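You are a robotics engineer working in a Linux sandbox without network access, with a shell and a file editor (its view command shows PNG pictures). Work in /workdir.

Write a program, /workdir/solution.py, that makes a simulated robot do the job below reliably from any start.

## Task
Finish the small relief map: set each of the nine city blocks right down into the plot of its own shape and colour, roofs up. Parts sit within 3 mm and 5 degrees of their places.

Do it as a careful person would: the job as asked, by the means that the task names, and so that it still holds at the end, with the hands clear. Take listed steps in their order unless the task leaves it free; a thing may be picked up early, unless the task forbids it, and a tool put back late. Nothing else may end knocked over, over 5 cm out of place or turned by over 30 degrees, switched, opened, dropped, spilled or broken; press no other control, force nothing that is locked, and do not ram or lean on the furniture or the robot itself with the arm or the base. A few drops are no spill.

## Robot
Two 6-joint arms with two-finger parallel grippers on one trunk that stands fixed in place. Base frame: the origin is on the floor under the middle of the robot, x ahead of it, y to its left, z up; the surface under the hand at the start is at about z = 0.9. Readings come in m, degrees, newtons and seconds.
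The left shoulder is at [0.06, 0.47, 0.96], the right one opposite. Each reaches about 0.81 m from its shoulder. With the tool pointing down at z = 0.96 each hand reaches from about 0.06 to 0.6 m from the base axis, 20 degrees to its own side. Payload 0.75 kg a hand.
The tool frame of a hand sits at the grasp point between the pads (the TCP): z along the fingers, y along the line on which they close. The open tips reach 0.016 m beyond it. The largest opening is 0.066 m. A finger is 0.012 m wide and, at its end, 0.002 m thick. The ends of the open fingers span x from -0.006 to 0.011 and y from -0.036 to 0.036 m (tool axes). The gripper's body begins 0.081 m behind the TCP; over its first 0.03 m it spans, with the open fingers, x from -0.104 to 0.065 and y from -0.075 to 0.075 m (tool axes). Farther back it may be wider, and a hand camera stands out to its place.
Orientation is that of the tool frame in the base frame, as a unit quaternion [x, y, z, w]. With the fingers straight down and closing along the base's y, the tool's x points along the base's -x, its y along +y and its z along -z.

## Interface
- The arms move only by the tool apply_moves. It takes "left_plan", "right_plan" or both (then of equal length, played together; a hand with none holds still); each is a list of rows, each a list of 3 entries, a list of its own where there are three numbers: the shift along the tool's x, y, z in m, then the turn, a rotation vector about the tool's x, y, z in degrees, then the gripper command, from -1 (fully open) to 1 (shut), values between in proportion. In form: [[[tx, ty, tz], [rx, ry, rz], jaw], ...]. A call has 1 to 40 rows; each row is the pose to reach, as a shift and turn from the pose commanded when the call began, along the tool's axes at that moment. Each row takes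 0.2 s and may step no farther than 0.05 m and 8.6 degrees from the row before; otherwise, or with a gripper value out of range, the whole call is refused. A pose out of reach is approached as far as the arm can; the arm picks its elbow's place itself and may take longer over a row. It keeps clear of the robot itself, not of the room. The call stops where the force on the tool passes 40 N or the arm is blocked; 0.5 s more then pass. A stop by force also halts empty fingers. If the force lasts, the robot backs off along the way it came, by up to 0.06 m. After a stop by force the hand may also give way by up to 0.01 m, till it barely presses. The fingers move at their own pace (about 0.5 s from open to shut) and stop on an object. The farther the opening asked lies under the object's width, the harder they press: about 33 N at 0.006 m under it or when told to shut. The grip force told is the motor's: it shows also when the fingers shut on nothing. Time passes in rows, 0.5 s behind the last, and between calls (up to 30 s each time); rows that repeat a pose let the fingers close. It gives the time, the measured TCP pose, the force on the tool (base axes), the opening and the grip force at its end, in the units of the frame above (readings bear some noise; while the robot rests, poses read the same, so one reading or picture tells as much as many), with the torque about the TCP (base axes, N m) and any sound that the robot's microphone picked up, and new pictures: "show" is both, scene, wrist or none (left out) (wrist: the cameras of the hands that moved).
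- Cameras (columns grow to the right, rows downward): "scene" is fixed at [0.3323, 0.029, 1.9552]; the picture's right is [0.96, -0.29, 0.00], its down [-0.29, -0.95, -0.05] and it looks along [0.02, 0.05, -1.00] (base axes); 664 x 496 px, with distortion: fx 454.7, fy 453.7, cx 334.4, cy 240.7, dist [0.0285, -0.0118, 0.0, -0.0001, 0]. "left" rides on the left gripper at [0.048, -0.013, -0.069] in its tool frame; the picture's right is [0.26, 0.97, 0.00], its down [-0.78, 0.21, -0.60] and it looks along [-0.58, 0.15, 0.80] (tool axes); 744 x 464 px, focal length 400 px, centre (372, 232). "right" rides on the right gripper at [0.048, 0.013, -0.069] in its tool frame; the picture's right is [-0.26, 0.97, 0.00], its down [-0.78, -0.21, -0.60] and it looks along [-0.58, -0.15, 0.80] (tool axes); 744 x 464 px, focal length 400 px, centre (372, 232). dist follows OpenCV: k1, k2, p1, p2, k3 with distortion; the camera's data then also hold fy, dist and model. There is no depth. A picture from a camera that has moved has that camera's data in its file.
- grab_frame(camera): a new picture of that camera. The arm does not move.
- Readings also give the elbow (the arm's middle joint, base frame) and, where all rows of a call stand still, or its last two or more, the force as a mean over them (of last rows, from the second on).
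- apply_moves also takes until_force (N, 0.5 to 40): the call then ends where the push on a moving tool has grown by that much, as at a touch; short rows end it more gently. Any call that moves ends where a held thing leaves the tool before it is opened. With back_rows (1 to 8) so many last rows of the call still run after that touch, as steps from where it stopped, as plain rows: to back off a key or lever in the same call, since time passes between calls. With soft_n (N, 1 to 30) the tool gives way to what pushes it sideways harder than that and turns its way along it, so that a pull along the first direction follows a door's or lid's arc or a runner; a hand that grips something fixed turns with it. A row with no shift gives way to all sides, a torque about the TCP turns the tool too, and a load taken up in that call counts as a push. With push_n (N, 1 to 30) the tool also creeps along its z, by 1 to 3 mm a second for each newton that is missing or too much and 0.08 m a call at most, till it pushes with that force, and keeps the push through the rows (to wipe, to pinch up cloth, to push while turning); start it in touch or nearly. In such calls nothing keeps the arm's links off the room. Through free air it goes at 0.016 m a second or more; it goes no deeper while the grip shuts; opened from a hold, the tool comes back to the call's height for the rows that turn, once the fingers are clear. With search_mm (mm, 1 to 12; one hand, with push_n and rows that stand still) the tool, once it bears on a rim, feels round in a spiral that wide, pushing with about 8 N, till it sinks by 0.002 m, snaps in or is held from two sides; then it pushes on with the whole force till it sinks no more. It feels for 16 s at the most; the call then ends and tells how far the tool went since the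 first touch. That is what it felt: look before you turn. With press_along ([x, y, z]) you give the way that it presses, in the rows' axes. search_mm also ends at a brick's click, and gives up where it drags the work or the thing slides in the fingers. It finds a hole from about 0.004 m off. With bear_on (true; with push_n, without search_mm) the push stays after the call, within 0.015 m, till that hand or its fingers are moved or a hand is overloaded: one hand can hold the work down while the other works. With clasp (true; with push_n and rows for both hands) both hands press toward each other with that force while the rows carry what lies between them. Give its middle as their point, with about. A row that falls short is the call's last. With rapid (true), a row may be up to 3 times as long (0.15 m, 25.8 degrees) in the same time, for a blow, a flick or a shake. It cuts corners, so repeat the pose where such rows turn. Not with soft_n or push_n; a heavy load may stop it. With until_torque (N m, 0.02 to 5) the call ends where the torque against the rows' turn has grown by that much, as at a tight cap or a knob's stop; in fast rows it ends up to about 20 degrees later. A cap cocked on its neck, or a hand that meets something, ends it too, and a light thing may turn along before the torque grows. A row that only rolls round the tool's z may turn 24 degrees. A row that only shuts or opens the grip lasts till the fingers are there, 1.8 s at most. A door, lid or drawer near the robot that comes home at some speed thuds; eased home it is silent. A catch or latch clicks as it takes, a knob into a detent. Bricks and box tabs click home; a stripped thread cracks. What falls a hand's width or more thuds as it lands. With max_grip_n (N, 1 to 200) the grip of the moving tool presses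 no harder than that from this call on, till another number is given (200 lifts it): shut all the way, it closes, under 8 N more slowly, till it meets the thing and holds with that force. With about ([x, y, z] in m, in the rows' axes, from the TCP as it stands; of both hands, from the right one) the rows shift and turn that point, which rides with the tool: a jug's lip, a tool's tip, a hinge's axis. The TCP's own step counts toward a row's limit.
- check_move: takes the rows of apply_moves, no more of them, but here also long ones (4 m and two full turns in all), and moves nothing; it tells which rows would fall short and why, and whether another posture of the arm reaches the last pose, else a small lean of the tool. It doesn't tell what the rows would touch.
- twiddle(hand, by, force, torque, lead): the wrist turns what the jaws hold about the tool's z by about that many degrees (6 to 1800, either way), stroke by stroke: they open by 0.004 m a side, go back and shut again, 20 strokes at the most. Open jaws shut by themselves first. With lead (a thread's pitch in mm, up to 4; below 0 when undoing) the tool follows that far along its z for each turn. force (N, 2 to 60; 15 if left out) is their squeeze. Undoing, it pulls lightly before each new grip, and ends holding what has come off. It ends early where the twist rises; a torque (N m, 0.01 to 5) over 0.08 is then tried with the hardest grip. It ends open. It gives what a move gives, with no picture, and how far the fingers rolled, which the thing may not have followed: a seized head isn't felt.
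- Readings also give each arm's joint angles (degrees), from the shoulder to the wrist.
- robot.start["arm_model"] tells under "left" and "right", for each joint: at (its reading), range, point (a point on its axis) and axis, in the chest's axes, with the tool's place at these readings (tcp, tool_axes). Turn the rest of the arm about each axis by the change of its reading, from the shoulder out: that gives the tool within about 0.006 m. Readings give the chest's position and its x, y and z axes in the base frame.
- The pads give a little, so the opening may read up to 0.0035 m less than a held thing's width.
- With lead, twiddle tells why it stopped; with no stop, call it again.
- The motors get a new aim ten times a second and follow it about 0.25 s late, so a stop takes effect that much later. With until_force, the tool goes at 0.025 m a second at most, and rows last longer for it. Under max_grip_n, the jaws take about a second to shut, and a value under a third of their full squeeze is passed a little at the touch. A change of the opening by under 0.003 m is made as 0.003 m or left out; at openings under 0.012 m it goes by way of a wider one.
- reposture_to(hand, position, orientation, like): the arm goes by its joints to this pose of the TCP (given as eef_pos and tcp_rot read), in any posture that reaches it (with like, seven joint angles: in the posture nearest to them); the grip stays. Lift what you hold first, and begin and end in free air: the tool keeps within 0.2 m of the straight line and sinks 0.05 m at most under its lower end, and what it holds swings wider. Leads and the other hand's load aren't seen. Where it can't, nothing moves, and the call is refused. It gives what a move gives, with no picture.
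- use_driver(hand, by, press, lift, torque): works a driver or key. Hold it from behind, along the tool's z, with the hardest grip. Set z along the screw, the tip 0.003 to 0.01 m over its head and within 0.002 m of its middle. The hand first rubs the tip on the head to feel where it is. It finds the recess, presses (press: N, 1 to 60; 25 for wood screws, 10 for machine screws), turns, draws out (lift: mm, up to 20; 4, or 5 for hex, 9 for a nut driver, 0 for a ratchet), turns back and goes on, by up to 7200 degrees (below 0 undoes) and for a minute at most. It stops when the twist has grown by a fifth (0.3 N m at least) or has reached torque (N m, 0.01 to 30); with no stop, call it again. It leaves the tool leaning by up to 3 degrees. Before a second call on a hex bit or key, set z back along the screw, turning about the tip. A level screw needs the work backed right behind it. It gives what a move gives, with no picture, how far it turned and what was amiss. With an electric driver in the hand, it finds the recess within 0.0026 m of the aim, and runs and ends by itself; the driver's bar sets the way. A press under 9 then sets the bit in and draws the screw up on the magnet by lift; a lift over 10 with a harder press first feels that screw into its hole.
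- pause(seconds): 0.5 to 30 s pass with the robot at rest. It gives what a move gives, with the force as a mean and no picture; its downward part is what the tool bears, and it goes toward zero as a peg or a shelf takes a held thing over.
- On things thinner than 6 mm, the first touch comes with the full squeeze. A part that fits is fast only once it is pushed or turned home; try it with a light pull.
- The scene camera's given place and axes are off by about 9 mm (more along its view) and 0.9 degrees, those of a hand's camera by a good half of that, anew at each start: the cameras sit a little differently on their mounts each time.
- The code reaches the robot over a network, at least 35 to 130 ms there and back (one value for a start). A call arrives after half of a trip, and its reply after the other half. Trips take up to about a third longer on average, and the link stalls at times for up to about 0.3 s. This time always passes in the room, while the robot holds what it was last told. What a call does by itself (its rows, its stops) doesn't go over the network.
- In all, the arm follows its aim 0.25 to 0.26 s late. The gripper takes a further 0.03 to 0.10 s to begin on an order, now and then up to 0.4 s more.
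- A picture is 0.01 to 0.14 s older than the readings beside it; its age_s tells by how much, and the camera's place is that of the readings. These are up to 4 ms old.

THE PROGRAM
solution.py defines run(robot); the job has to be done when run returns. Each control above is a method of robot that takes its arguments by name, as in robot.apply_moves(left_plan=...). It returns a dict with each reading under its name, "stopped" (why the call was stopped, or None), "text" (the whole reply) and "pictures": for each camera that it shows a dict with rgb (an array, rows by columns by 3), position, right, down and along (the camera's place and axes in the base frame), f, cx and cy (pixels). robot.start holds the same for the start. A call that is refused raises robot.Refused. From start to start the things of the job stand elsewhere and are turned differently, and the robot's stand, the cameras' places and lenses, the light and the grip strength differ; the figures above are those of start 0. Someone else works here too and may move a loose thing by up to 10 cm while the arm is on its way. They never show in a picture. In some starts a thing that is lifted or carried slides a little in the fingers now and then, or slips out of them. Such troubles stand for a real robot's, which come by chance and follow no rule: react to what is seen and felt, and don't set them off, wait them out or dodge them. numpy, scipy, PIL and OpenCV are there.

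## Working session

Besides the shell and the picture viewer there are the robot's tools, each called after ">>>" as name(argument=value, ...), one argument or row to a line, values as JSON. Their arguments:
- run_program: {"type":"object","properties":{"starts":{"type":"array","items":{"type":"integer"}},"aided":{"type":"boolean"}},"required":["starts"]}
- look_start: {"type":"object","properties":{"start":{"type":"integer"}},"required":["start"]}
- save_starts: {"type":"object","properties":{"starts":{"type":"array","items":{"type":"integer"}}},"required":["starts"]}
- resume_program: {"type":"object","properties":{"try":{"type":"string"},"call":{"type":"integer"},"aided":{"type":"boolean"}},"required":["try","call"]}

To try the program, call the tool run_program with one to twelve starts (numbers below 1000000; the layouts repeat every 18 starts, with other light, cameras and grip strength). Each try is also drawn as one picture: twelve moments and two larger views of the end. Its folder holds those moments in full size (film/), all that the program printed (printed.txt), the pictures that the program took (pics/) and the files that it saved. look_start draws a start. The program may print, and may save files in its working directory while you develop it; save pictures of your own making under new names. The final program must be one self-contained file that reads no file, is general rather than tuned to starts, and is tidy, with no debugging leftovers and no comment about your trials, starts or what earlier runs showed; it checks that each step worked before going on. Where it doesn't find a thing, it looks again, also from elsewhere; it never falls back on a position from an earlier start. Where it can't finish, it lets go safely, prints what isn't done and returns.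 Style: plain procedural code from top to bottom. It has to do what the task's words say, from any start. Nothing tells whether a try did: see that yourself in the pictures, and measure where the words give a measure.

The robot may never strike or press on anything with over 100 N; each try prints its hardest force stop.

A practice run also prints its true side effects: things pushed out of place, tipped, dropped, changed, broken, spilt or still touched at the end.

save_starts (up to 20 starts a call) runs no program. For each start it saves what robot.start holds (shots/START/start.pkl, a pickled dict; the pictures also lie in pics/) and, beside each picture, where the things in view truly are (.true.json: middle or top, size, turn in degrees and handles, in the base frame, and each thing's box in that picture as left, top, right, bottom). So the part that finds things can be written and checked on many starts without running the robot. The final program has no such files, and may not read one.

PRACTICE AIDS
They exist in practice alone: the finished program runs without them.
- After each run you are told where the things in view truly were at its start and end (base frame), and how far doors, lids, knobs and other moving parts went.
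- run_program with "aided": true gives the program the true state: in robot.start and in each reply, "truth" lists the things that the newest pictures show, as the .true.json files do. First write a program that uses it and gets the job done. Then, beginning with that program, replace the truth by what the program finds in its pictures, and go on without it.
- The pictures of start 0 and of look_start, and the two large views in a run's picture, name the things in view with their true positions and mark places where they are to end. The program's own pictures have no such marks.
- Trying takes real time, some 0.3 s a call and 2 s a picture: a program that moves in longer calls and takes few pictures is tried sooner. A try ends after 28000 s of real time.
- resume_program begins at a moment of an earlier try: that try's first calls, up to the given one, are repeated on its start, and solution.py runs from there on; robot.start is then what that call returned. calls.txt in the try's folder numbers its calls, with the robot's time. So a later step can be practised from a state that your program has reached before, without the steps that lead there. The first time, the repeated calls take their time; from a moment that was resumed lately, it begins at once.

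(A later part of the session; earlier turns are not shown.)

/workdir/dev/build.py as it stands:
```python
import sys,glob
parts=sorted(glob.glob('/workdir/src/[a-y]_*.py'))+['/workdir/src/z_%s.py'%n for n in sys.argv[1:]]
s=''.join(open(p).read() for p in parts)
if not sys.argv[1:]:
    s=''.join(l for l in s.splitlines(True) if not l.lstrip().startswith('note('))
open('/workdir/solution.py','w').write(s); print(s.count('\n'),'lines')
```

>>> run_program(
  starts=[300,301,302,303,304,305,306,307,308,309,310,311],
)

```text
start 300: the program ran to its end; ended at 805 s after 450 calls; force stops 0; side effects: none; picture: runs/023_start300/film.png
truly, at the start (base frame, m): small map board middle [0.468, -0.111, 0.909], turned 0.0 degrees; orange city block middle [0.651, -0.32, 0.912], turned 77.0 degrees; grey city block middle [0.528, 0.079, 0.913], turned 5.0 degrees; pink city block middle [0.373, -0.299, 0.912], turned -172.0 degrees; pink city block middle [0.388, 0.204, 0.912], turned 81.0 degrees; orange city block middle [0.38, -0.424, 0.912], turned -11.0 degrees; grey city block middle [0.55, 0.197, 0.913], turned -146.0 degrees; grey city block middle [0.483, -0.404, 0.912], turned 93.0 degrees; pink city block middle [0.424, 0.07, 0.913], turned 169.0 degrees; orange city block middle [0.483, -0.3, 0.912], turned 0.0 degrees
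truly, at the end (base frame, m): small map board middle [0.468, -0.106, 0.909], turned -1.0 degrees; orange city block middle [0.401, -0.16, 0.924], turned -1.0 degrees; grey city block middle [0.46, -0.159, 0.925], turned -1.0 degrees; pink city block middle [0.526, -0.155, 0.924], turned -1.0 degrees; pink city block middle [0.402, -0.104, 0.924], turned -1.0 degrees; orange city block middle [0.464, -0.105, 0.924], turned -1.0 degrees; grey city block middle [0.527, -0.107, 0.925], turned -1.0 degrees; grey city block middle [0.41, -0.049, 0.924], turned -1.0 degrees; pink city block middle [0.467, -0.054, 0.925], turned -1.0 degrees; orange city block middle [0.529, -0.057, 0.924], turned -1.0 degrees
All nine blocks sit in their plots.

start 301: the program ran to its end; ended at 747 s after 399 calls; force stops 0; side effects: none; picture: runs/023_start301/film.png
truly, at the start (base frame, m): small map board middle [0.379, -0.112, 0.909], turned 5.0 degrees; orange city block middle [0.526, -0.397, 0.912], turned 103.0 degrees; grey city block middle [0.501, 0.099, 0.913], turned 21.0 degrees; pink city block middle [0.324, -0.293, 0.912], turned -157.0 degrees; pink city block middle [0.333, 0.217, 0.912], turned -116.0 degrees; orange city block middle [0.34, -0.403, 0.912], turned 2.0 degrees; grey city block middle [0.462, 0.194, 0.913], turned 59.0 degrees; grey city block middle [0.431, -0.411, 0.912], turned 78.0 degrees; pink city block middle [0.344, 0.046, 0.913], turned 169.0 degrees; orange city block middle [0.535, -0.26, 0.912], turned 0.0 degrees; water glass middle [0.674, -0.145, 0.98], turned -90.0 degrees; test sheet middle [0.66, 0.11, 0.9], its own corners [[0.56, 0.262, 0.9], [0.55, -0.035, 0.9], [0.76, -0.042, 0.9], [0.77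, 0.255, 0.902]], 100% lying open
truly, at the end (base frame, m): small map board middle [0.375, -0.119, 0.909], turned 5.0 degrees; orange city block middle [0.315, -0.179, 0.924], turned 5.0 degrees; grey city block middle [0.371, -0.172, 0.925], turned 5.0 degrees; pink city block middle [0.438, -0.162, 0.924], turned 5.0 degrees; pink city block middle [0.309, -0.124, 0.924], turned 5.0 degrees; orange city block middle [0.371, -0.119, 0.924], turned 5.0 degrees; grey city block middle [0.434, -0.114, 0.925], turned 5.0 degrees; grey city block middle [0.31, -0.068, 0.924], turned 6.0 degrees; pink city block middle [0.367, -0.067, 0.925], turned 5.0 degrees; orange city block middle [0.43, -0.063, 0.924], turned 5.0 degrees
All nine blocks sit in their plots.

start 302: the program ran to its end; ended at 769 s after 399 calls; force stops 0; side effects: none; picture: runs/023_start302/film.png
truly, at the start (base frame, m): small map board middle [0.453, -0.052, 0.909], turned -88.0 degrees; orange city block middle [0.579, -0.313, 0.912], turned 97.0 degrees; grey city block middle [0.495, 0.158, 0.913], turned -10.0 degrees; pink city block middle [0.372, -0.227, 0.912], turned 82.0 degrees; pink city block middle [0.357, 0.204, 0.912], turned 89.0 degrees; orange city block middle [0.388, -0.342, 0.912], turned -12.0 degrees; grey city block middle [0.491, 0.249, 0.913], turned -122.0 degrees; grey city block middle [0.521, -0.418, 0.912], turned 98.0 degrees; pink city block middle [0.374, 0.118, 0.913], turned 171.0 degrees; orange city block middle [0.467, -0.247, 0.912], turned -19.0 degrees; test sheet middle [0.71, 0.16, 0.9], its own corners [[0.61, 0.312, 0.9], [0.6, 0.015, 0.9], [0.81, 0.008, 0.9], [0.82, 0.305, 0.902]], 100% lying open
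truly, at the end (base frame, m): small map board middle [0.449, -0.047, 0.909], turned -88.0 degrees; orange city block middle [0.392, 0.016, 0.924], turned -88.0 degrees; grey city block middle [0.396, -0.041, 0.925], turned -88.0 degrees; pink city block middle [0.403, -0.109, 0.924], turned -88.0 degrees; pink city block middle [0.447, 0.019, 0.924], turned -88.0 degrees; orange city block middle [0.45, -0.044, 0.924], turned -88.0 degrees; grey city block middle [0.451, -0.107, 0.925], turned -88.0 degrees; grey city block middle [0.503, 0.014, 0.924], turned -87.0 degrees; pink city block middle [0.501, -0.043, 0.925], turned -88.0 degrees; orange city block middle [0.502, -0.106, 0.924], turned -87.0 degrees
All nine blocks sit in their plots.

start 303: the program ran to its end; ended at 820 s after 446 calls; force stops 0; side effects: none; picture: runs/023_start303/film.png
truly, at the start (base frame, m): small map board middle [0.473, -0.141, 0.909], turned 88.0 degrees; orange city block middle [0.67, -0.325, 0.912], turned 102.0 degrees; grey city block middle [0.578, 0.021, 0.913], turned 18.0 degrees; pink city block middle [0.43, -0.329, 0.912], turned -176.0 degrees; pink city block middle [0.412, 0.151, 0.912], turned 85.0 degrees; orange city block middle [0.417, -0.473, 0.912], turned -10.0 degrees; grey city block middle [0.555, 0.129, 0.913], turned -137.0 degrees; grey city block middle [0.522, -0.465, 0.912], turned 100.0 degrees; pink city block middle [0.404, 0.051, 0.913], turned -166.0 degrees; orange city block middle [0.581, -0.326, 0.912], turned 36.0 degrees
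truly, at the end (base frame, m): small map board middle [0.468, -0.141, 0.909], turned 88.0 degrees; orange city block middle [0.52, -0.21, 0.924], turned 88.0 degrees; grey city block middle [0.521, -0.152, 0.925], turned 88.0 degrees; pink city block middle [0.519, -0.085, 0.924], turned 88.0 degrees; pink city block middle [0.464, -0.207, 0.924], turned 88.0 degrees; orange city block middle [0.467, -0.144, 0.924], turned 88.0 degrees; grey city block middle [0.471, -0.082, 0.925], turned 88.0 degrees; grey city block middle [0.409, -0.199, 0.924], turned 88.0 degrees; pink city block middle [0.416, -0.142, 0.925], turned 88.0 degrees; orange city block middle [0.42, -0.08, 0.924], turned 88.0 degrees
All nine blocks sit in their plots.

start 304: the program ran to its end; ended at 742 s after 379 calls; force stops 0; side effects: none; picture: runs/023_start304/film.png
truly, at the start (base frame, m): small map board middle [0.428, -0.062, 0.909], turned -97.0 degrees; orange city block middle [0.559, -0.259, 0.912], turned 109.0 degrees; grey city block middle [0.469, 0.119, 0.913], turned 0.0 degrees; pink city block middle [0.303, -0.234, 0.912], turned -87.0 degrees; pink city block middle [0.328, 0.222, 0.912], turned 93.0 degrees; orange city block middle [0.329, -0.385, 0.912], turned 3.0 degrees; grey city block middle [0.428, 0.229, 0.913], turned -134.0 degrees; grey city block middle [0.431, -0.38, 0.912], turned 75.0 degrees; pink city block middle [0.346, 0.132, 0.913], turned -15.0 degrees; orange city block middle [0.404, -0.239, 0.912], turned -5.0 degrees; water glass middle [0.674, -0.095, 0.98], turned -90.0 degrees; test sheet middle [0.66, 0.16, 0.9], its own corners [[0.56, 0.312, 0.9], [0.55, 0.015, 0.9], [0.76, 0.008, 0.9], [0.77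, 0.305, 0.902]], 100% lying open
truly, at the end (base frame, m): small map board middle [0.423, -0.062, 0.909], turned -98.0 degrees; orange city block middle [0.378, 0.011, 0.924], turned -98.0 degrees; grey city block middle [0.372, -0.047, 0.925], turned -98.0 degrees; pink city block middle [0.367, -0.114, 0.924], turned -98.0 degrees; pink city block middle [0.433, 0.002, 0.924], turned -98.0 degrees; orange city block middle [0.424, -0.059, 0.924], turned -98.0 degrees; grey city block middle [0.415, -0.121, 0.925], turned -98.0 degrees; grey city block middle [0.488, -0.011, 0.924], turned -98.0 degrees; pink city block middle [0.475, -0.068, 0.925], turned -98.0 degrees; orange city block middle [0.465, -0.129, 0.924], turned -98.0 degrees
All nine blocks sit in their plots.

start 305: the program ran to its end; ended at 756 s after 378 calls; force stops 0; side effects: none; picture: runs/023_start305/film.png
truly, at the start (base frame, m): small map board middle [0.398, -0.094, 0.909], turned -101.0 degrees; orange city block middle [0.529, -0.401, 0.912], turned 105.0 degrees; grey city block middle [0.516, 0.071, 0.913], turned 5.0 degrees; pink city block middle [0.363, -0.292, 0.912], turned -147.0 degrees; pink city block middle [0.405, 0.182, 0.912], turned 80.0 degrees; orange city block middle [0.366, -0.405, 0.912], turned 1.0 degrees; grey city block middle [0.569, 0.158, 0.913], turned 100.0 degrees; grey city block middle [0.502, -0.272, 0.912], turned 104.0 degrees; pink city block middle [0.368, 0.104, 0.913], turned -177.0 degrees; orange city block middle [0.592, -0.207, 0.912], turned 35.0 degrees
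truly, at the end (base frame, m): small map board middle [0.39, -0.093, 0.909], turned -102.0 degrees; orange city block middle [0.351, -0.016, 0.924], turned -103.0 degrees; grey city block middle [0.341, -0.073, 0.925], turned -102.0 degrees; pink city block middle [0.33, -0.14, 0.924], turned -103.0 degrees; pink city block middle [0.405, -0.028, 0.924], turned -102.0 degrees; orange city block middle [0.392, -0.089, 0.924], turned -103.0 degrees; grey city block middle [0.377, -0.15, 0.925], turned -102.0 degrees; grey city block middle [0.458, -0.047, 0.924], turned -102.0 degrees; pink city block middle [0.441, -0.102, 0.925], turned -102.0 degrees; orange city block middle [0.427, -0.163, 0.924], turned -102.0 degrees
All nine blocks sit in their plots.

start 306: the program ran to its end; ended at 754 s after 415 calls; force stops 0; side effects: none; picture: runs/023_start306/film.png
truly, at the start (base frame, m): small map board middle [0.404, 0.025, 0.909], turned -92.0 degrees; orange city block middle [0.437, -0.279, 0.912], turned 114.0 degrees; grey city block middle [0.497, 0.231, 0.913], turned 135.0 degrees; pink city block middle [0.34, -0.189, 0.912], turned -170.0 degrees; pink city block middle [0.304, 0.298, 0.912], turned 26.0 degrees; orange city block middle [0.34, -0.281, 0.912], turned -7.0 degrees; grey city block middle [0.441, 0.313, 0.913], turned 177.0 degrees; grey city block middle [0.444, -0.387, 0.912], turned 23.0 degrees; pink city block middle [0.356, 0.192, 0.913], turned 22.0 degrees; orange city block middle [0.512, -0.174, 0.912], turned 9.0 degrees; test sheet middle [0.66, 0.21, 0.9], its own corners [[0.56, 0.362, 0.9], [0.55, 0.065, 0.9], [0.76, 0.058, 0.9], [0.77, 0.355, 0.902]], 100% lying open; yellow paint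 dish middle [0.631, -0.312, 0.918], turned 70.0 degrees
truly, at the end (base frame, m): small map board middle [0.404, 0.028, 0.909], turned -92.0 degrees; orange city block middle [0.351, 0.096, 0.924], turned -92.0 degrees; grey city block middle [0.352, 0.036, 0.925], turned -92.0 degrees; pink city block middle [0.354, -0.03, 0.924], turned -92.0 degrees; pink city block middle [0.408, 0.093, 0.924], turned -92.0 degrees; orange city block middle [0.405, 0.031, 0.924], turned -92.0 degrees; grey city block middle [0.402, -0.032, 0.925], turned -92.0 degrees; grey city block middle [0.463, 0.085, 0.924], turned -92.0 degrees; pink city block middle [0.457, 0.028, 0.925], turned -92.0 degrees; orange city block middle [0.453, -0.035, 0.924], turned -92.0 degrees
All nine blocks sit in their plots.

start 307: the program ran to its end; ended at 828 s after 428 calls; force stops 0; side effects: none; picture: runs/023_start307/film.png
truly, at the start (base frame, m): small map board middle [0.447, -0.104, 0.909], turned 10.0 degrees; orange city block middle [0.617, -0.274, 0.912], turned 96.0 degrees; grey city block middle [0.524, 0.078, 0.913], turned -146.0 degrees; pink city block middle [0.388, -0.278, 0.912], turned -152.0 degrees; pink city block middle [0.392, 0.186, 0.912], turned 64.0 degrees; orange city block middle [0.363, -0.418, 0.912], turned -7.0 degrees; grey city block middle [0.522, 0.207, 0.913], turned -19.0 degrees; grey city block middle [0.463, -0.407, 0.912], turned 78.0 degrees; pink city block middle [0.368, 0.044, 0.913], turned -179.0 degrees; orange city block middle [0.51, -0.261, 0.912], turned -16.0 degrees
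truly, at the end (base frame, m): small map board middle [0.442, -0.107, 0.909], turned 9.0 degrees; orange city block middle [0.384, -0.172, 0.924], turned 9.0 degrees; grey city block middle [0.441, -0.16, 0.925], turned 9.0 degrees; pink city block middle [0.507, -0.145, 0.924], turned 9.0 degrees; pink city block middle [0.377, -0.115, 0.924], turned 9.0 degrees; orange city block middle [0.438, -0.107, 0.924], turned 9.0 degrees; grey city block middle [0.5, -0.098, 0.925], turned 9.0 degrees; grey city block middle [0.374, -0.06, 0.924], turned 9.0 degrees; pink city block middle [0.431, -0.056, 0.925], turned 9.0 degrees; orange city block middle [0.493, -0.048, 0.924], turned 9.0 degrees
All nine blocks sit in their plots.

start 308: the program ran to its end; ended at 773 s after 407 calls; force stops 0; side effects: none; picture: runs/023_start308/film.png
truly, at the start (base frame, m): small map board middle [0.401, -0.159, 0.909], turned -91.0 degrees; orange city block middle [0.481, -0.477, 0.912], turned 102.0 degrees; grey city block middle [0.493, 0.023, 0.913], turned -31.0 degrees; pink city block middle [0.328, -0.343, 0.912], turned -165.0 degrees; pink city block middle [0.319, 0.15, 0.912], turned -7.0 degrees; orange city block middle [0.314, -0.443, 0.912], turned -1.0 degrees; grey city block middle [0.469, 0.121, 0.913], turned 147.0 degrees; grey city block middle [0.405, -0.443, 0.912], turned 93.0 degrees; pink city block middle [0.311, 0.037, 0.913], turned -99.0 degrees; orange city block middle [0.473, -0.342, 0.912], turned 8.0 degrees; test sheet middle [0.66, 0.06, 0.9], its own corners [[0.56, 0.212, 0.9], [0.55, -0.085, 0.9], [0.76, -0.092, 0.9], [0.77, 0.204, 0.902]], 100% lying open; water glass middle [0.674, -0.195, 0.98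], turned -90.0 degrees
truly, at the end (base frame, m): small map board middle [0.401, -0.158, 0.909], turned -91.0 degrees; orange city block middle [0.348, -0.091, 0.924], turned -91.0 degrees; grey city block middle [0.349, -0.15, 0.925], turned -91.0 degrees; pink city block middle [0.351, -0.216, 0.924], turned -91.0 degrees; pink city block middle [0.403, -0.093, 0.924], turned -91.0 degrees; orange city block middle [0.403, -0.156, 0.924], turned -91.0 degrees; grey city block middle [0.399, -0.218, 0.925], turned -91.0 degrees; grey city block middle [0.459, -0.1, 0.924], turned -91.0 degrees; pink city block middle [0.454, -0.158, 0.925], turned -91.0 degrees; orange city block middle [0.451, -0.219, 0.924], turned -91.0 degrees
All nine blocks sit in their plots.

start 309: the program ran to its end; ended at 776 s after 380 calls; force stops 0; side effects: none; picture: runs/023_start309/film.png
truly, at the start (base frame, m): small map board middle [0.409, -0.138, 0.909], turned -174.0 degrees; orange city block middle [0.552, -0.323, 0.912], turned 82.0 degrees; grey city block middle [0.435, 0.035, 0.913], turned -78.0 degrees; pink city block middle [0.329, -0.318, 0.912], turned 167.0 degrees; pink city block middle [0.308, 0.108, 0.912], turned 63.0 degrees; orange city block middle [0.324, -0.438, 0.912], turned -2.0 degrees; grey city block middle [0.502, 0.054, 0.913], turned -89.0 degrees; grey city block middle [0.433, -0.456, 0.912], turned 89.0 degrees; pink city block middle [0.319, 0.018, 0.913], turned 169.0 degrees; orange city block middle [0.452, -0.313, 0.912], turned -18.0 degrees; water glass middle [0.674, -0.195, 0.98], turned -90.0 degrees
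truly, at the end (base frame, m): small map board middle [0.412, -0.137, 0.909], turned -174.0 degrees; orange city block middle [0.471, -0.075, 0.924], turned -174.0 degrees; grey city block middle [0.414, -0.083, 0.925], turned -174.0 degrees; pink city block middle [0.348, -0.095, 0.924], turned -174.0 degrees; pink city block middle [0.476, -0.13, 0.924], turned -174.0 degrees; orange city block middle [0.414, -0.138, 0.924], turned -174.0 degrees; grey city block middle [0.352, -0.143, 0.925], turned -173.0 degrees; grey city block middle [0.477, -0.187, 0.924], turned -174.0 degrees; pink city block middle [0.419, -0.189, 0.925], turned -174.0 degrees; orange city block middle [0.358, -0.194, 0.924], turned -174.0 degrees
All nine blocks sit in their plots.

start 310: the program ran to its end; ended at 744 s after 369 calls; force stops 0; side effects: none; picture: runs/023_start310/film.png
truly, at the start (base frame, m): small map board middle [0.39, -0.1, 0.909], turned -90.0 degrees; orange city block middle [0.624, -0.301, 0.912], turned 109.0 degrees; grey city block middle [0.422, 0.076, 0.913], turned 18.0 degrees; pink city block middle [0.328, -0.276, 0.912], turned 14.0 degrees; pink city block middle [0.331, 0.182, 0.912], turned 135.0 degrees; orange city block middle [0.323, -0.382, 0.912], turned 3.0 degrees; grey city block middle [0.437, 0.198, 0.913], turned -111.0 degrees; grey city block middle [0.406, -0.425, 0.912], turned 98.0 degrees; pink city block middle [0.305, 0.073, 0.913], turned 56.0 degrees; orange city block middle [0.526, -0.281, 0.912], turned -21.0 degrees; yellow paint dish middle [0.631, -0.412, 0.918], turned 70.0 degrees
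truly, at the end (base frame, m): small map board middle [0.39, -0.094, 0.909], turned -91.0 degrees; orange city block middle [0.335, -0.027, 0.924], turned -91.0 degrees; grey city block middle [0.337, -0.085, 0.925], turned -91.0 degrees; pink city block middle [0.341, -0.153, 0.924], turned -91.0 degrees; pink city block middle [0.392, -0.028, 0.924], turned -91.0 degrees; orange city block middle [0.391, -0.091, 0.924], turned -91.0 degrees; grey city block middle [0.389, -0.154, 0.925], turned -91.0 degrees; grey city block middle [0.447, -0.035, 0.924], turned -90.0 degrees; pink city block middle [0.442, -0.093, 0.925], turned -91.0 degrees; orange city block middle [0.44, -0.155, 0.924], turned -91.0 degrees
All nine blocks sit in their plots.

start 311: the program ran to its end; ended at 771 s after 394 calls; force stops 0; side effects: none; picture: runs/023_start311/film.png
truly, at the start (base frame, m): small map board middle [0.438, -0.046, 0.909], turned -95.0 degrees; orange city block middle [0.591, -0.262, 0.912], turned 124.0 degrees; grey city block middle [0.448, 0.135, 0.913], turned 21.0 degrees; pink city block middle [0.323, -0.219, 0.912], turned -154.0 degrees; pink city block middle [0.356, 0.234, 0.912], turned 101.0 degrees; orange city block middle [0.329, -0.342, 0.912], turned 5.0 degrees; grey city block middle [0.466, 0.255, 0.913], turned 116.0 degrees; grey city block middle [0.424, -0.312, 0.912], turned 69.0 degrees; pink city block middle [0.333, 0.141, 0.913], turned 167.0 degrees; orange city block middle [0.431, -0.209, 0.912], turned 14.0 degrees; yellow paint dish middle [0.631, -0.362, 0.918], turned 70.0 degrees; test sheet middle [0.66, 0.16, 0.9], its own corners [[0.56, 0.312, 0.9], [0.55, 0.015, 0.9], [0.76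, 0.008, 0.9], [0.77, 0.305, 0.902]], 100% lying open
truly, at the end (base frame, m): small map board middle [0.439, -0.049, 0.909], turned -97.0 degrees; orange city block middle [0.391, 0.023, 0.924], turned -97.0 degrees; grey city block middle [0.387, -0.035, 0.925], turned -97.0 degrees; pink city block middle [0.383, -0.102, 0.924], turned -97.0 degrees; pink city block middle [0.448, 0.016, 0.924], turned -97.0 degrees; orange city block middle [0.439, -0.046, 0.924], turned -97.0 degrees; grey city block middle [0.431, -0.108, 0.925], turned -97.0 degrees; grey city block middle [0.502, 0.003, 0.924], turned -97.0 degrees; pink city block middle [0.49, -0.054, 0.925], turned -97.0 degrees; orange city block middle [0.481, -0.115, 0.924], turned -97.0 degrees
All nine blocks sit in their plots.
```

```bash
cd /workdir; ls runs/023_start300; head -5 runs/023_start300/calls.txt; grep -c "" runs/023_start3*/printed.txt; grep -i "left the tool\|stopped\|thud" runs/023_start3*/calls.txt | cut -c1-250 | head; grep -il "left the tool" runs/023_start3*/* 2>/dev/null
```

```text
calls.txt
film
film.png
pics
printed.txt
solution.py
1 4.6 s apply_moves
2 9.8 s apply_moves
3 9.9 s grab_frame
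4 17.6 s apply_moves
5 18.4 s apply_moves
runs/023_start300/printed.txt:1
runs/023_start301/printed.txt:1
runs/023_start302/printed.txt:1
runs/023_start303/printed.txt:1
runs/023_start304/printed.txt:1
runs/023_start305/printed.txt:1
runs/023_start306/printed.txt:1
runs/023_start307/printed.txt:1
runs/023_start308/printed.txt:1
runs/023_start309/printed.txt:1
runs/023_start310/printed.txt:1
runs/023_start311/printed.txt:1
```

View /workdir/runs/023_start303/film.png

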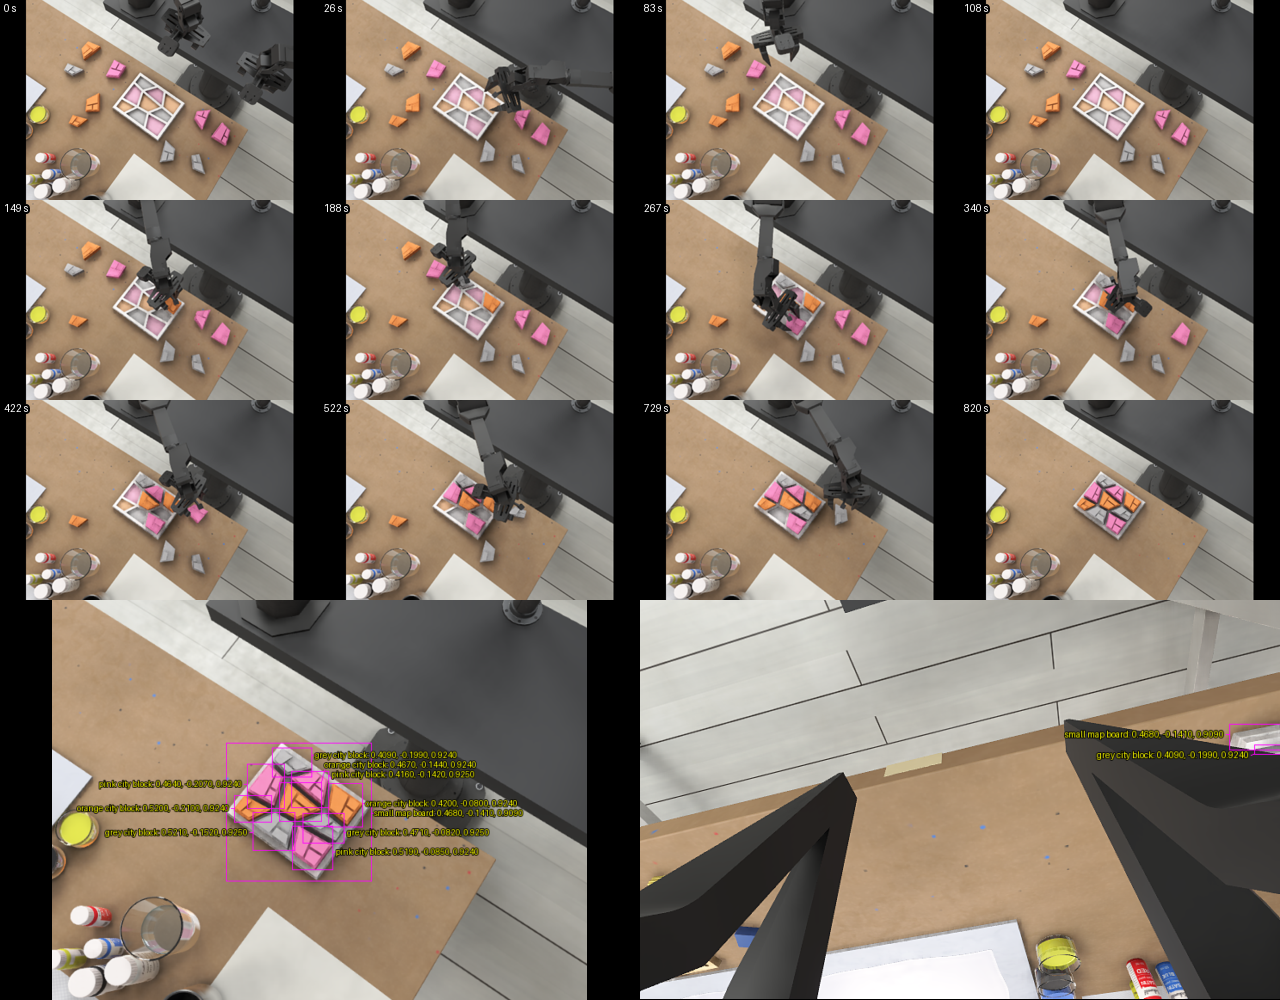

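```bash
cd /workdir && cat > dev/drops.py <<'E'
# counts hand pictures with the fingers shut on nothing
import sys,glob,cv2,numpy as np
for d in sorted(glob.glob('/workdir/runs/%s*'%sys.argv[1])):
    out=[]
    for f in sorted(glob.glob(d+'/pics/*_left.png')+glob.glob(d+'/pics/*_right.png')):
        im=cv2.imread(f).max(2); x=345 if 'right' in f else 400
        if (im[215:330,x-50:x+50]<75).mean()>0.8: out.append(f.split('/')[-1])
    print(d.split('/')[-1],len(glob.glob(d+'/pics/*.png')),out)
E
python dev/drops.py 023; python dev/drops.py 016; grep -c LOST runs/016*/notes.txt | tr '\n' ' '; python dev/drops.py 022;  grep -c LOST runs/022*/notes.txt | tr '\n' ' '; python dev/build.py dev stress
```

```text
023_start300 101 []
023_start301 92 []
023_start302 94 []
023_start303 101 ['231_left.png']
023_start304 91 []
023_start305 89 []
023_start306 95 []
023_start307 97 []
023_start308 98 []
023_start309 93 []
023_start310 91 []
023_start311 90 []
016_start18 92 []
016_start19 100 []
016_start20 84 []
016_start21 86 []
016_start22 91 []
016_start24 100 []
016_start25 91 ['309_right.png']
016_start26 92 []
016_start27 100 []
016_start28 102 []
016_start30 103 []
016_start33 97 []
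runs/016_start18/notes.txt:0 runs/016_start19/notes.txt:0 runs/016_start20/notes.txt:0 runs/016_start21/notes.txt:0 runs/016_start22/notes.txt:0 runs/016_start24/notes.txt:0 runs/016_start25/notes.txt:1 runs/016_start26/notes.txt:0 runs/016_start27/notes.txt:0 runs/016_start28/notes.txt:0 runs/016_start30/notes.txt:0 runs/016_start33/notes.txt:0 022_start2 117 ['374_left.png']
022_start23 120 ['253_left.png']
022_start34 239 ['314_right.png']
022_start35 122 ['058_right.png']
022_start37 124 ['265_left.png']
022_start9 157 ['363_right.png']
runs/022_start2/notes.txt:4 runs/022_start23/notes.txt:4 runs/022_start34/notes.txt:4 runs/022_start35/notes.txt:3 runs/022_start37/notes.txt:3 runs/022_start9/notes.txt:4 1669 lines
```

>>> run_program(
  starts=[34,40,41,42,43,44],
)

```text
start 34: the program ran to its end; ended at 1229 s after 542 calls; force stops 0; side effects: none; picture: runs/024_start34/film.png
truly, at the start (base frame, m): small map board middle [0.428, -0.062, 0.909], turned -97.0 degrees; orange city block middle [0.559, -0.259, 0.912], turned 109.0 degrees; grey city block middle [0.469, 0.119, 0.913], turned 0.0 degrees; pink city block middle [0.303, -0.234, 0.912], turned -87.0 degrees; pink city block middle [0.328, 0.222, 0.912], turned 92.0 degrees; orange city block middle [0.328, -0.385, 0.912], turned 3.0 degrees; grey city block middle [0.428, 0.229, 0.913], turned -134.0 degrees; grey city block middle [0.431, -0.38, 0.912], turned 75.0 degrees; pink city block middle [0.346, 0.132, 0.913], turned -15.0 degrees; orange city block middle [0.404, -0.24, 0.912], turned -5.0 degrees; test sheet middle [0.66, 0.16, 0.9], its own corners [[0.56, 0.312, 0.9], [0.55, 0.015, 0.9], [0.76, 0.008, 0.9], [0.77, 0.304, 0.902]], 100% lying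 open; water glass middle [0.674, -0.095, 0.98], turned -90.0 degrees
truly, at the end (base frame, m): small map board middle [0.428, -0.064, 0.909], turned -97.0 degrees; orange city block middle [0.382, 0.009, 0.924], turned -97.0 degrees; grey city block middle [0.377, -0.049, 0.925], turned -97.0 degrees; pink city block middle [0.373, -0.116, 0.924], turned -97.0 degrees; pink city block middle [0.437, 0.001, 0.924], turned -97.0 degrees; orange city block middle [0.429, -0.061, 0.924], turned -97.0 degrees; grey city block middle [0.421, -0.122, 0.925], turned -97.0 degrees; grey city block middle [0.492, -0.011, 0.924], turned -96.0 degrees; pink city block middle [0.48, -0.068, 0.925], turned -97.0 degrees; orange city block middle [0.471, -0.13, 0.924], turned -97.0 degrees
All nine blocks sit in their plots.

start 40: the program ran to its end; ended at 1030 s after 475 calls; force stops 1, the hardest at 40 N; side effects: none; picture: runs/024_start40/film.png
truly, at the start (base frame, m): small map board middle [0.39, -0.1, 0.909], turned -90.0 degrees; orange city block middle [0.624, -0.301, 0.912], turned 109.0 degrees; grey city block middle [0.422, 0.076, 0.913], turned 18.0 degrees; pink city block middle [0.329, -0.276, 0.912], turned 14.0 degrees; pink city block middle [0.331, 0.182, 0.912], turned 135.0 degrees; orange city block middle [0.324, -0.382, 0.912], turned 3.0 degrees; grey city block middle [0.437, 0.198, 0.913], turned -111.0 degrees; grey city block middle [0.406, -0.425, 0.912], turned 98.0 degrees; pink city block middle [0.305, 0.073, 0.913], turned 56.0 degrees; orange city block middle [0.526, -0.281, 0.912], turned -21.0 degrees; test sheet middle [0.66, 0.11, 0.9], its own corners [[0.56, 0.262, 0.9], [0.55, -0.035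, 0.9], [0.76, -0.042, 0.9], [0.77, 0.255, 0.902]], 100% lying open; water glass middle [0.674, -0.145, 0.98], turned -90.0 degrees
truly, at the end (base frame, m): small map board middle [0.388, -0.105, 0.909], turned -90.0 degrees; orange city block middle [0.333, -0.038, 0.924], turned -90.0 degrees; grey city block middle [0.335, -0.096, 0.925], turned -91.0 degrees; pink city block middle [0.338, -0.164, 0.924], turned -90.0 degrees; pink city block middle [0.39, -0.039, 0.924], turned -90.0 degrees; orange city block middle [0.389, -0.102, 0.924], turned -90.0 degrees; grey city block middle [0.387, -0.164, 0.925], turned -90.0 degrees; grey city block middle [0.445, -0.046, 0.924], turned -90.0 degrees; pink city block middle [0.44, -0.103, 0.925], turned -90.0 degrees; orange city block middle [0.438, -0.165, 0.924], turned -91.0 degrees
All nine blocks sit in their plots.

start 41: the program ran to its end; ended at 1216 s after 516 calls; force stops 0; side effects: none; picture: runs/024_start41/film.png
truly, at the start (base frame, m): small map board middle [0.438, -0.046, 0.909], turned -95.0 degrees; orange city block middle [0.591, -0.262, 0.912], turned 124.0 degrees; grey city block middle [0.448, 0.135, 0.913], turned 21.0 degrees; pink city block middle [0.323, -0.219, 0.912], turned -154.0 degrees; pink city block middle [0.356, 0.234, 0.912], turned 101.0 degrees; orange city block middle [0.329, -0.342, 0.912], turned 5.0 degrees; grey city block middle [0.466, 0.255, 0.913], turned 116.0 degrees; grey city block middle [0.424, -0.312, 0.912], turned 69.0 degrees; pink city block middle [0.333, 0.141, 0.913], turned 167.0 degrees; orange city block middle [0.431, -0.209, 0.912], turned 14.0 degrees; yellow paint dish middle [0.631, -0.362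, 0.918], turned 70.0 degrees; test sheet middle [0.66, 0.16, 0.9], its own corners [[0.56, 0.312, 0.9], [0.55, 0.015, 0.9], [0.76, 0.008, 0.9], [0.77, 0.305, 0.902]], 100% lying open
truly, at the end (base frame, m): small map board middle [0.437, -0.047, 0.909], turned -95.0 degrees; orange city block middle [0.388, 0.024, 0.924], turned -95.0 degrees; grey city block middle [0.385, -0.035, 0.925], turned -95.0 degrees; pink city block middle [0.383, -0.101, 0.924], turned -95.0 degrees; pink city block middle [0.444, 0.019, 0.924], turned -95.0 degrees; orange city block middle [0.438, -0.043, 0.924], turned -95.0 degrees; grey city block middle [0.431, -0.106, 0.925], turned -95.0 degrees; grey city block middle [0.499, 0.007, 0.924], turned -95.0 degrees; pink city block middle [0.489, -0.05, 0.925], turned -95.0 degrees; orange city block middle [0.481, -0.112, 0.924], turned -95.0 degrees
All nine blocks sit in their plots.

start 42: the program ran to its end; ended at 1275 s after 635 calls; force stops 0; side effects: none; picture: runs/024_start42/film.png
truly, at the start (base frame, m): small map board middle [0.418, -0.056, 0.909], turned -102.0 degrees; orange city block middle [0.572, -0.3, 0.912], turned 79.0 degrees; grey city block middle [0.504, 0.129, 0.913], turned 120.0 degrees; pink city block middle [0.363, -0.241, 0.912], turned -175.0 degrees; pink city block middle [0.371, 0.238, 0.912], turned 85.0 degrees; orange city block middle [0.384, -0.382, 0.912], turned -31.0 degrees; grey city block middle [0.499, 0.241, 0.913], turned 124.0 degrees; grey city block middle [0.485, -0.32, 0.912], turned 85.0 degrees; pink city block middle [0.371, 0.115, 0.913], turned 168.0 degrees; orange city block middle [0.611, -0.189, 0.912], turned 19.0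 degrees
truly, at the end (base frame, m): small map board middle [0.424, -0.061, 0.909], turned -102.0 degrees; orange city block middle [0.384, 0.015, 0.924], turned -103.0 degrees; grey city block middle [0.374, -0.043, 0.925], turned -102.0 degrees; pink city block middle [0.364, -0.109, 0.924], turned -102.0 degrees; pink city block middle [0.439, 0.003, 0.924], turned -102.0 degrees; orange city block middle [0.426, -0.058, 0.924], turned -102.0 degrees; grey city block middle [0.411, -0.119, 0.925], turned -102.0 degrees; grey city block middle [0.492, -0.015, 0.924], turned -102.0 degrees; pink city block middle [0.476, -0.07, 0.925], turned -102.0 degrees; orange city block middle [0.46, -0.131, 0.924], turned -102.0 degrees
All nine blocks sit in their plots.

start 43: the program ran to its end; ended at 873 s after 425 calls; force stops 0; side effects: none; picture: runs/024_start43/film.png
truly, at the start (base frame, m): small map board middle [0.368, -0.145, 0.909], turned -86.0 degrees; orange city block middle [0.575, -0.35, 0.912], turned 118.0 degrees; grey city block middle [0.456, 0.08, 0.913], turned -40.0 degrees; pink city block middle [0.331, -0.319, 0.912], turned -155.0 degrees; pink city block middle [0.339, 0.147, 0.912], turned -64.0 degrees; orange city block middle [0.32, -0.425, 0.912], turned 4.0 degrees; grey city block middle [0.465, 0.177, 0.913], turned 171.0 degrees; grey city block middle [0.418, -0.456, 0.912], turned 59.0 degrees; pink city block middle [0.305, 0.03, 0.913], turned 168.0 degrees; orange city block middle [0.541, -0.259, 0.912], turned -18.0 degrees; water glass middle [0.674, -0.195, 0.98], turned -90.0 degrees; test sheet middle [0.66, 0.06, 0.9], its own corners [[0.56, 0.212, 0.9], [0.55, -0.085, 0.9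], [0.76, -0.092, 0.9], [0.77, 0.204, 0.902]], 100% lying open
truly, at the end (base frame, m): small map board middle [0.368, -0.144, 0.909], turned -86.0 degrees; orange city block middle [0.309, -0.082, 0.924], turned -86.0 degrees; grey city block middle [0.315, -0.139, 0.925], turned -86.0 degrees; pink city block middle [0.325, -0.206, 0.924], turned -86.0 degrees; pink city block middle [0.364, -0.079, 0.924], turned -86.0 degrees; orange city block middle [0.369, -0.141, 0.924], turned -86.0 degrees; grey city block middle [0.373, -0.203, 0.925], turned -86.0 degrees; grey city block middle [0.421, -0.08, 0.924], turned -86.0 degrees; pink city block middle [0.42, -0.137, 0.925], turned -86.0 degrees; orange city block middle [0.423, -0.2, 0.924], turned -86.0 degrees
All nine blocks sit in their plots.

start 44: the program ran to its end; ended at 1042 s after 500 calls; force stops 0; side effects: none; picture: runs/024_start44/film.png
truly, at the start (base frame, m): small map board middle [0.406, -0.148, 0.909], turned -94.0 degrees; orange city block middle [0.536, -0.434, 0.912], turned 70.0 degrees; grey city block middle [0.468, 0.062, 0.913], turned 10.0 degrees; pink city block middle [0.293, -0.341, 0.912], turned 11.0 degrees; pink city block middle [0.321, 0.139, 0.912], turned 52.0 degrees; orange city block middle [0.332, -0.432, 0.912], turned -9.0 degrees; grey city block middle [0.453, 0.151, 0.913], turned 42.0 degrees; grey city block middle [0.42, -0.454, 0.912], turned 87.0 degrees; pink city block middle [0.326, 0.042, 0.913], turned 173.0 degrees; orange city block middle [0.446, -0.335, 0.912], turned 24.0 degrees; water glass middle [0.674, -0.195, 0.98], turned -90.0 degrees
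truly, at the end (base frame, m): small map board middle [0.411, -0.149, 0.909], turned -96.0 degrees; orange city block middle [0.362, -0.076, 0.924], turned -96.0 degrees; grey city block middle [0.358, -0.135, 0.925], turned -96.0 degrees; pink city block middle [0.356, -0.203, 0.924], turned -96.0 degrees; pink city block middle [0.418, -0.083, 0.924], turned -96.0 degrees; orange city block middle [0.412, -0.145, 0.924], turned -96.0 degrees; grey city block middle [0.404, -0.207, 0.925], turned -96.0 degrees; grey city block middle [0.473, -0.095, 0.924], turned -96.0 degrees; pink city block middle [0.463, -0.152, 0.925], turned -96.0 degrees; orange city block middle [0.455, -0.213, 0.924], turned -96.0 degrees
All nine blocks sit in their plots.
```

```bash
cd /workdir && python dev/build.py && cmp solution.py dev/final_v8.py && echo "final restored"; grep -n '!!' runs/024_start40/notes.txt | cut -c1-200; n=$(grep 'force on the tool' runs/024_start40/notes.txt | head -1 | sed 's/^\[\([0-9]*\)\].*/\1/'); awk -F'[][]' -v n=$n '$2>=n-22 && $2<=n+8' runs/024_start40/notes.txt | cut -c1-170; grep -h "fallen\|LOST" runs/024_*/notes.txt | cut -c1-110
```

```text
1558 lines
final restored
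303:[346]    !! stopped in row 13 (right hand): the force on the tool passed its limit at 40 N (the readings are from after the stop); the commanded pose is now the measured one ['stops so far: 1, the
347:[405]    !! None ['stops so far: 1, the hardest at 40 N']
[326]    dip [1.72 3.42] [2.73 8.55 9.23]
[332]     held 0.85 [-0.06 -0.06  0.04 -0.27  0.17 -0.18]
[332]     board 0.79 [ 0.22 -0.89  0.13 -0.01  0.07 -0.05]
[332]    rel [-0.99 -0.25  6.19  4.2  -3.4  -0.21] F [-0.4, -1.1, 0.9]
[332]    snug [-0.82  0.13] [2.44 6.68 7.18]
[337]     held 0.86 [ 0.   -0.05 -0.06 -0.07  0.02 -0.02]
[337]     board 0.78 [-0.21  0.42  0.25  0.09  0.05 -0.15]
[337]    rel [-0.8   0.04  5.03  3.87 -2.84  0.11] F [1.8, 0.3, 6.7]
[337]    deep [-0.62  0.15] [1.77 5.56 5.79] yaw 0.02
[341]     held 0.89 [-0.11  0.01 -0.05  0.    0.41 -0.07]
[341]     board 0.78 [-0.08 -0.53  0.12 -0.13  0.09  0.11]
[341]    rel [-0.76 -0.02  2.82  3.68 -2.35 -0.09] F [1.6, -2.7, 1.4]
[341]    deep [-0.69  0.21] [-0.04  3.43  3.35] yaw -0.17
[344]     block 5 0.93 [-0.83 -1.88  0.47 -0.24  1.   -0.82]
[344]     board 0.71 [ 0.58 -1.38  0.79  0.17 -0.06 -0.42]
[344]    released [-1.38  0.02 -0.35 -0.55  1.14 -0.4 ]
[344] === block 6 right True 10.0 [0.47 0.  ] seated [0, 1, 3, 4, 5, 7, 8]
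[346]    !! stopped in row 13 (right hand): the force on the tool passed its limit at 40 N (the readings are from after the stop); the commanded pose is now the measured 
[347]     block 6 0.94 [-0.14 -2.62 -1.71  1.21 -0.65  0.01]
[347]    lead [ 0.03  1.73 -1.27 -0.27 -0.2  -0.44]
[349] scene board 0.74 [-0.57  0.15 -0.9   0.25  0.02 -0.32]
[349] === block 6 right False 10.2 [ 0.17 -0.2 ] seated [0, 1, 3, 4, 5, 7, 8]
[351]     block 6 0.99 [ 0.88  2.51  3.51 -0.75 -0.8   0.03]
[351]    lead [ 0.13 -0.69 -0.24  0.16  0.04  0.01]
[200]   LOST 7 [ 0.41 -0.03  1.02]
[285]   LOST 0 [ 0.47 -0.05  1.  ]
[439]   LOST 1 [ 0.52 -0.11  1.02]
[445]     fallen 1 0.97 (90, 180) (array([ 0.58, -0.11,  0.93]), 180)
[468]     fallen 1 0.87 (90, 180) (array([ 0.43, -0.31,  0.93]), 90)
[475]     fallen 1 0.82 (90, 180) (array([ 0.43, -0.31,  0.93]), 90)
[475]     fallen 1 0.82 (90, 180) (array([ 0.43, -0.31,  0.93]), 90)
[475]     fallen 1 0.82 (40, 60) (array([ 0.43, -0.31,  0.93]), 90)
[475]     fallen 1 0.82 (40, 60) (array([ 0.43, -0.31,  0.93]), 90)
[475]     fallen 1 0.82 (120, 150) (array([ 0.43, -0.31,  0.93]), 90)
[475]     fallen 1 0.82 (120, 150) (array([ 0.43, -0.31,  0.93]), 90)
[484]     fallen 1 0.83 (90, 180) (array([ 0.43, -0.31,  0.93]), 90)
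[484]     fallen 1 0.83 (90, 180) (array([ 0.43, -0.31,  0.93]), 90)
[484]     fallen 1 0.83 (40, 60) (array([ 0.43, -0.31,  0.93]), 90)
[484]     fallen 1 0.83 (40, 60) (array([ 0.43, -0.31,  0.93]), 90)
[484]     fallen 1 0.83 (120, 150) (array([ 0.43, -0.31,  0.93]), 90)
[484]     fallen 1 0.83 (120, 150) (array([ 0.43, -0.31,  0.93]), 90)
[45]   LOST 8 [ 0.35 -0.15  1.02]
[89]   LOST 2 [ 0.52 -0.28  1.  ]
[93]     fallen 2 0.61 (90, 180) (array([ 0.52, -0.31,  0.93]), 100)
[93]     fallen 2 0.61 (90, 180) (array([ 0.52, -0.31,  0.93]), 100)
[93]     fallen 2 0.61 (40, 60) (array([ 0.52, -0.31,  0.93]), 100)
[93]     fallen 2 0.61 (40, 60) (array([ 0.52, -0.31,  0.93]), 100)
[93]     fallen 2 0.78 (120, 150) (array([ 0.53, -0.32,  0.93]), 158)
[93]     fallen 2 0.78 (120, 150) (array([ 0.53, -0.32,  0.93]), 158)
[96]     fallen 2 0.52 (90, 180) (array([ 0.52, -0.31,  0.93]), 102)
[96]     fallen 2 0.87 (90, 180) (array([ 0.52, -0.32,  0.92]), 178)
[295]   LOST 5 [ 0.37 -0.21  1.02]
[433]   LOST 2 [ 0.41 -0.13  1.02]
[43]   LOST 8 [ 0.4  -0.08  1.02]
[124]   LOST 4 [ 0.43 -0.09  1.01]
[228]   LOST 6 [ 0.6  -0.26  0.99]
[234]     fallen 6 0.81 (90, 180) (array([ 0.58, -0.21,  0.92]), 91)
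[234]     fallen 6 0.81 (90, 180) (array([ 0.58, -0.21,  0.92]), 91)
[234]     fallen 6 0.81 (40, 60) (array([ 0.58, -0.21,  0.92]), 91)
[234]     fallen 6 0.81 (40, 60) (array([ 0.58, -0.21,  0.92]), 91)
[234]     fallen 6 0.81 (120, 150) (array([ 0.58, -0.21,  0.92]), 91)
[234]     fallen 6 0.81 (120, 150) (array([ 0.58, -0.21,  0.92]), 91)
[364]     fallen 6 0.84 (90, 180) (array([ 0.58, -0.21,  0.92]), 90)
[364]     fallen 6 0.86 (90, 180) (array([ 0.58, -0.21,  0.92]), 90)
[392]     fallen 6 0.86 (90, 180) (array([ 0.42, -0.25,  0.92]), 90)
[431]   LOST 6 [0.39 0.   1.01]
[69]   LOST 4 [ 0.39 -0.38  1.  ]
[74]     fallen 4 0.98 (90, 180) (array([ 0.4 , -0.41,  0.93]), 177)
[228]   LOST 7 [ 0.39 -0.03  1.02]
[459]     fallen 4 0.87 (90, 180) (array([ 0.44, -0.27,  0.93]), 90)
[494]   LOST 4 [ 0.42 -0.09  1.02]
[45]   LOST 8 [ 0.33 -0.32  1.  ]
[49]     fallen 8 0.79 (90, 180) (array([ 0.31, -0.31,  0.93]), 92)
[49]     fallen 8 0.92 (90, 180) (array([ 0.31, -0.31,  0.93]), 90)
[157]   LOST 4 [ 0.38 -0.18  1.02]
[247]   LOST 7 [ 0.31 -0.12  1.01]
[120]   LOST 4 [ 0.3  -0.38  1.  ]
[124]     fallen 4 0.57 (90, 180) (array([ 0.26, -0.43,  0.92]), 177)
[124]     fallen 4 0.57 (90, 180) (array([ 0.26, -0.43,  0.92]), 177)
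[124]     fallen 4 0.57 (40, 60) (array([ 0.26, -0.43,  0.92]), 177)
[124]     fallen 4 0.57 (40, 60) (array([ 0.26, -0.43,  0.92]), 177)
[124]     fallen 4 0.57 (120, 150) (array([ 0.26, -0.43,  0.92]), 177)
[124]     fallen 4 0.57 (120, 150) (array([ 0.26, -0.43,  0.92]), 177)
[127]     fallen 4 0.95 (90, 180) (array([ 0.26, -0.43,  0.92]), 178)
[180]   LOST 1 [ 0.44 -0.17  1.02]
[357]   LOST 5 [ 0.41 -0.2   1.02]
```

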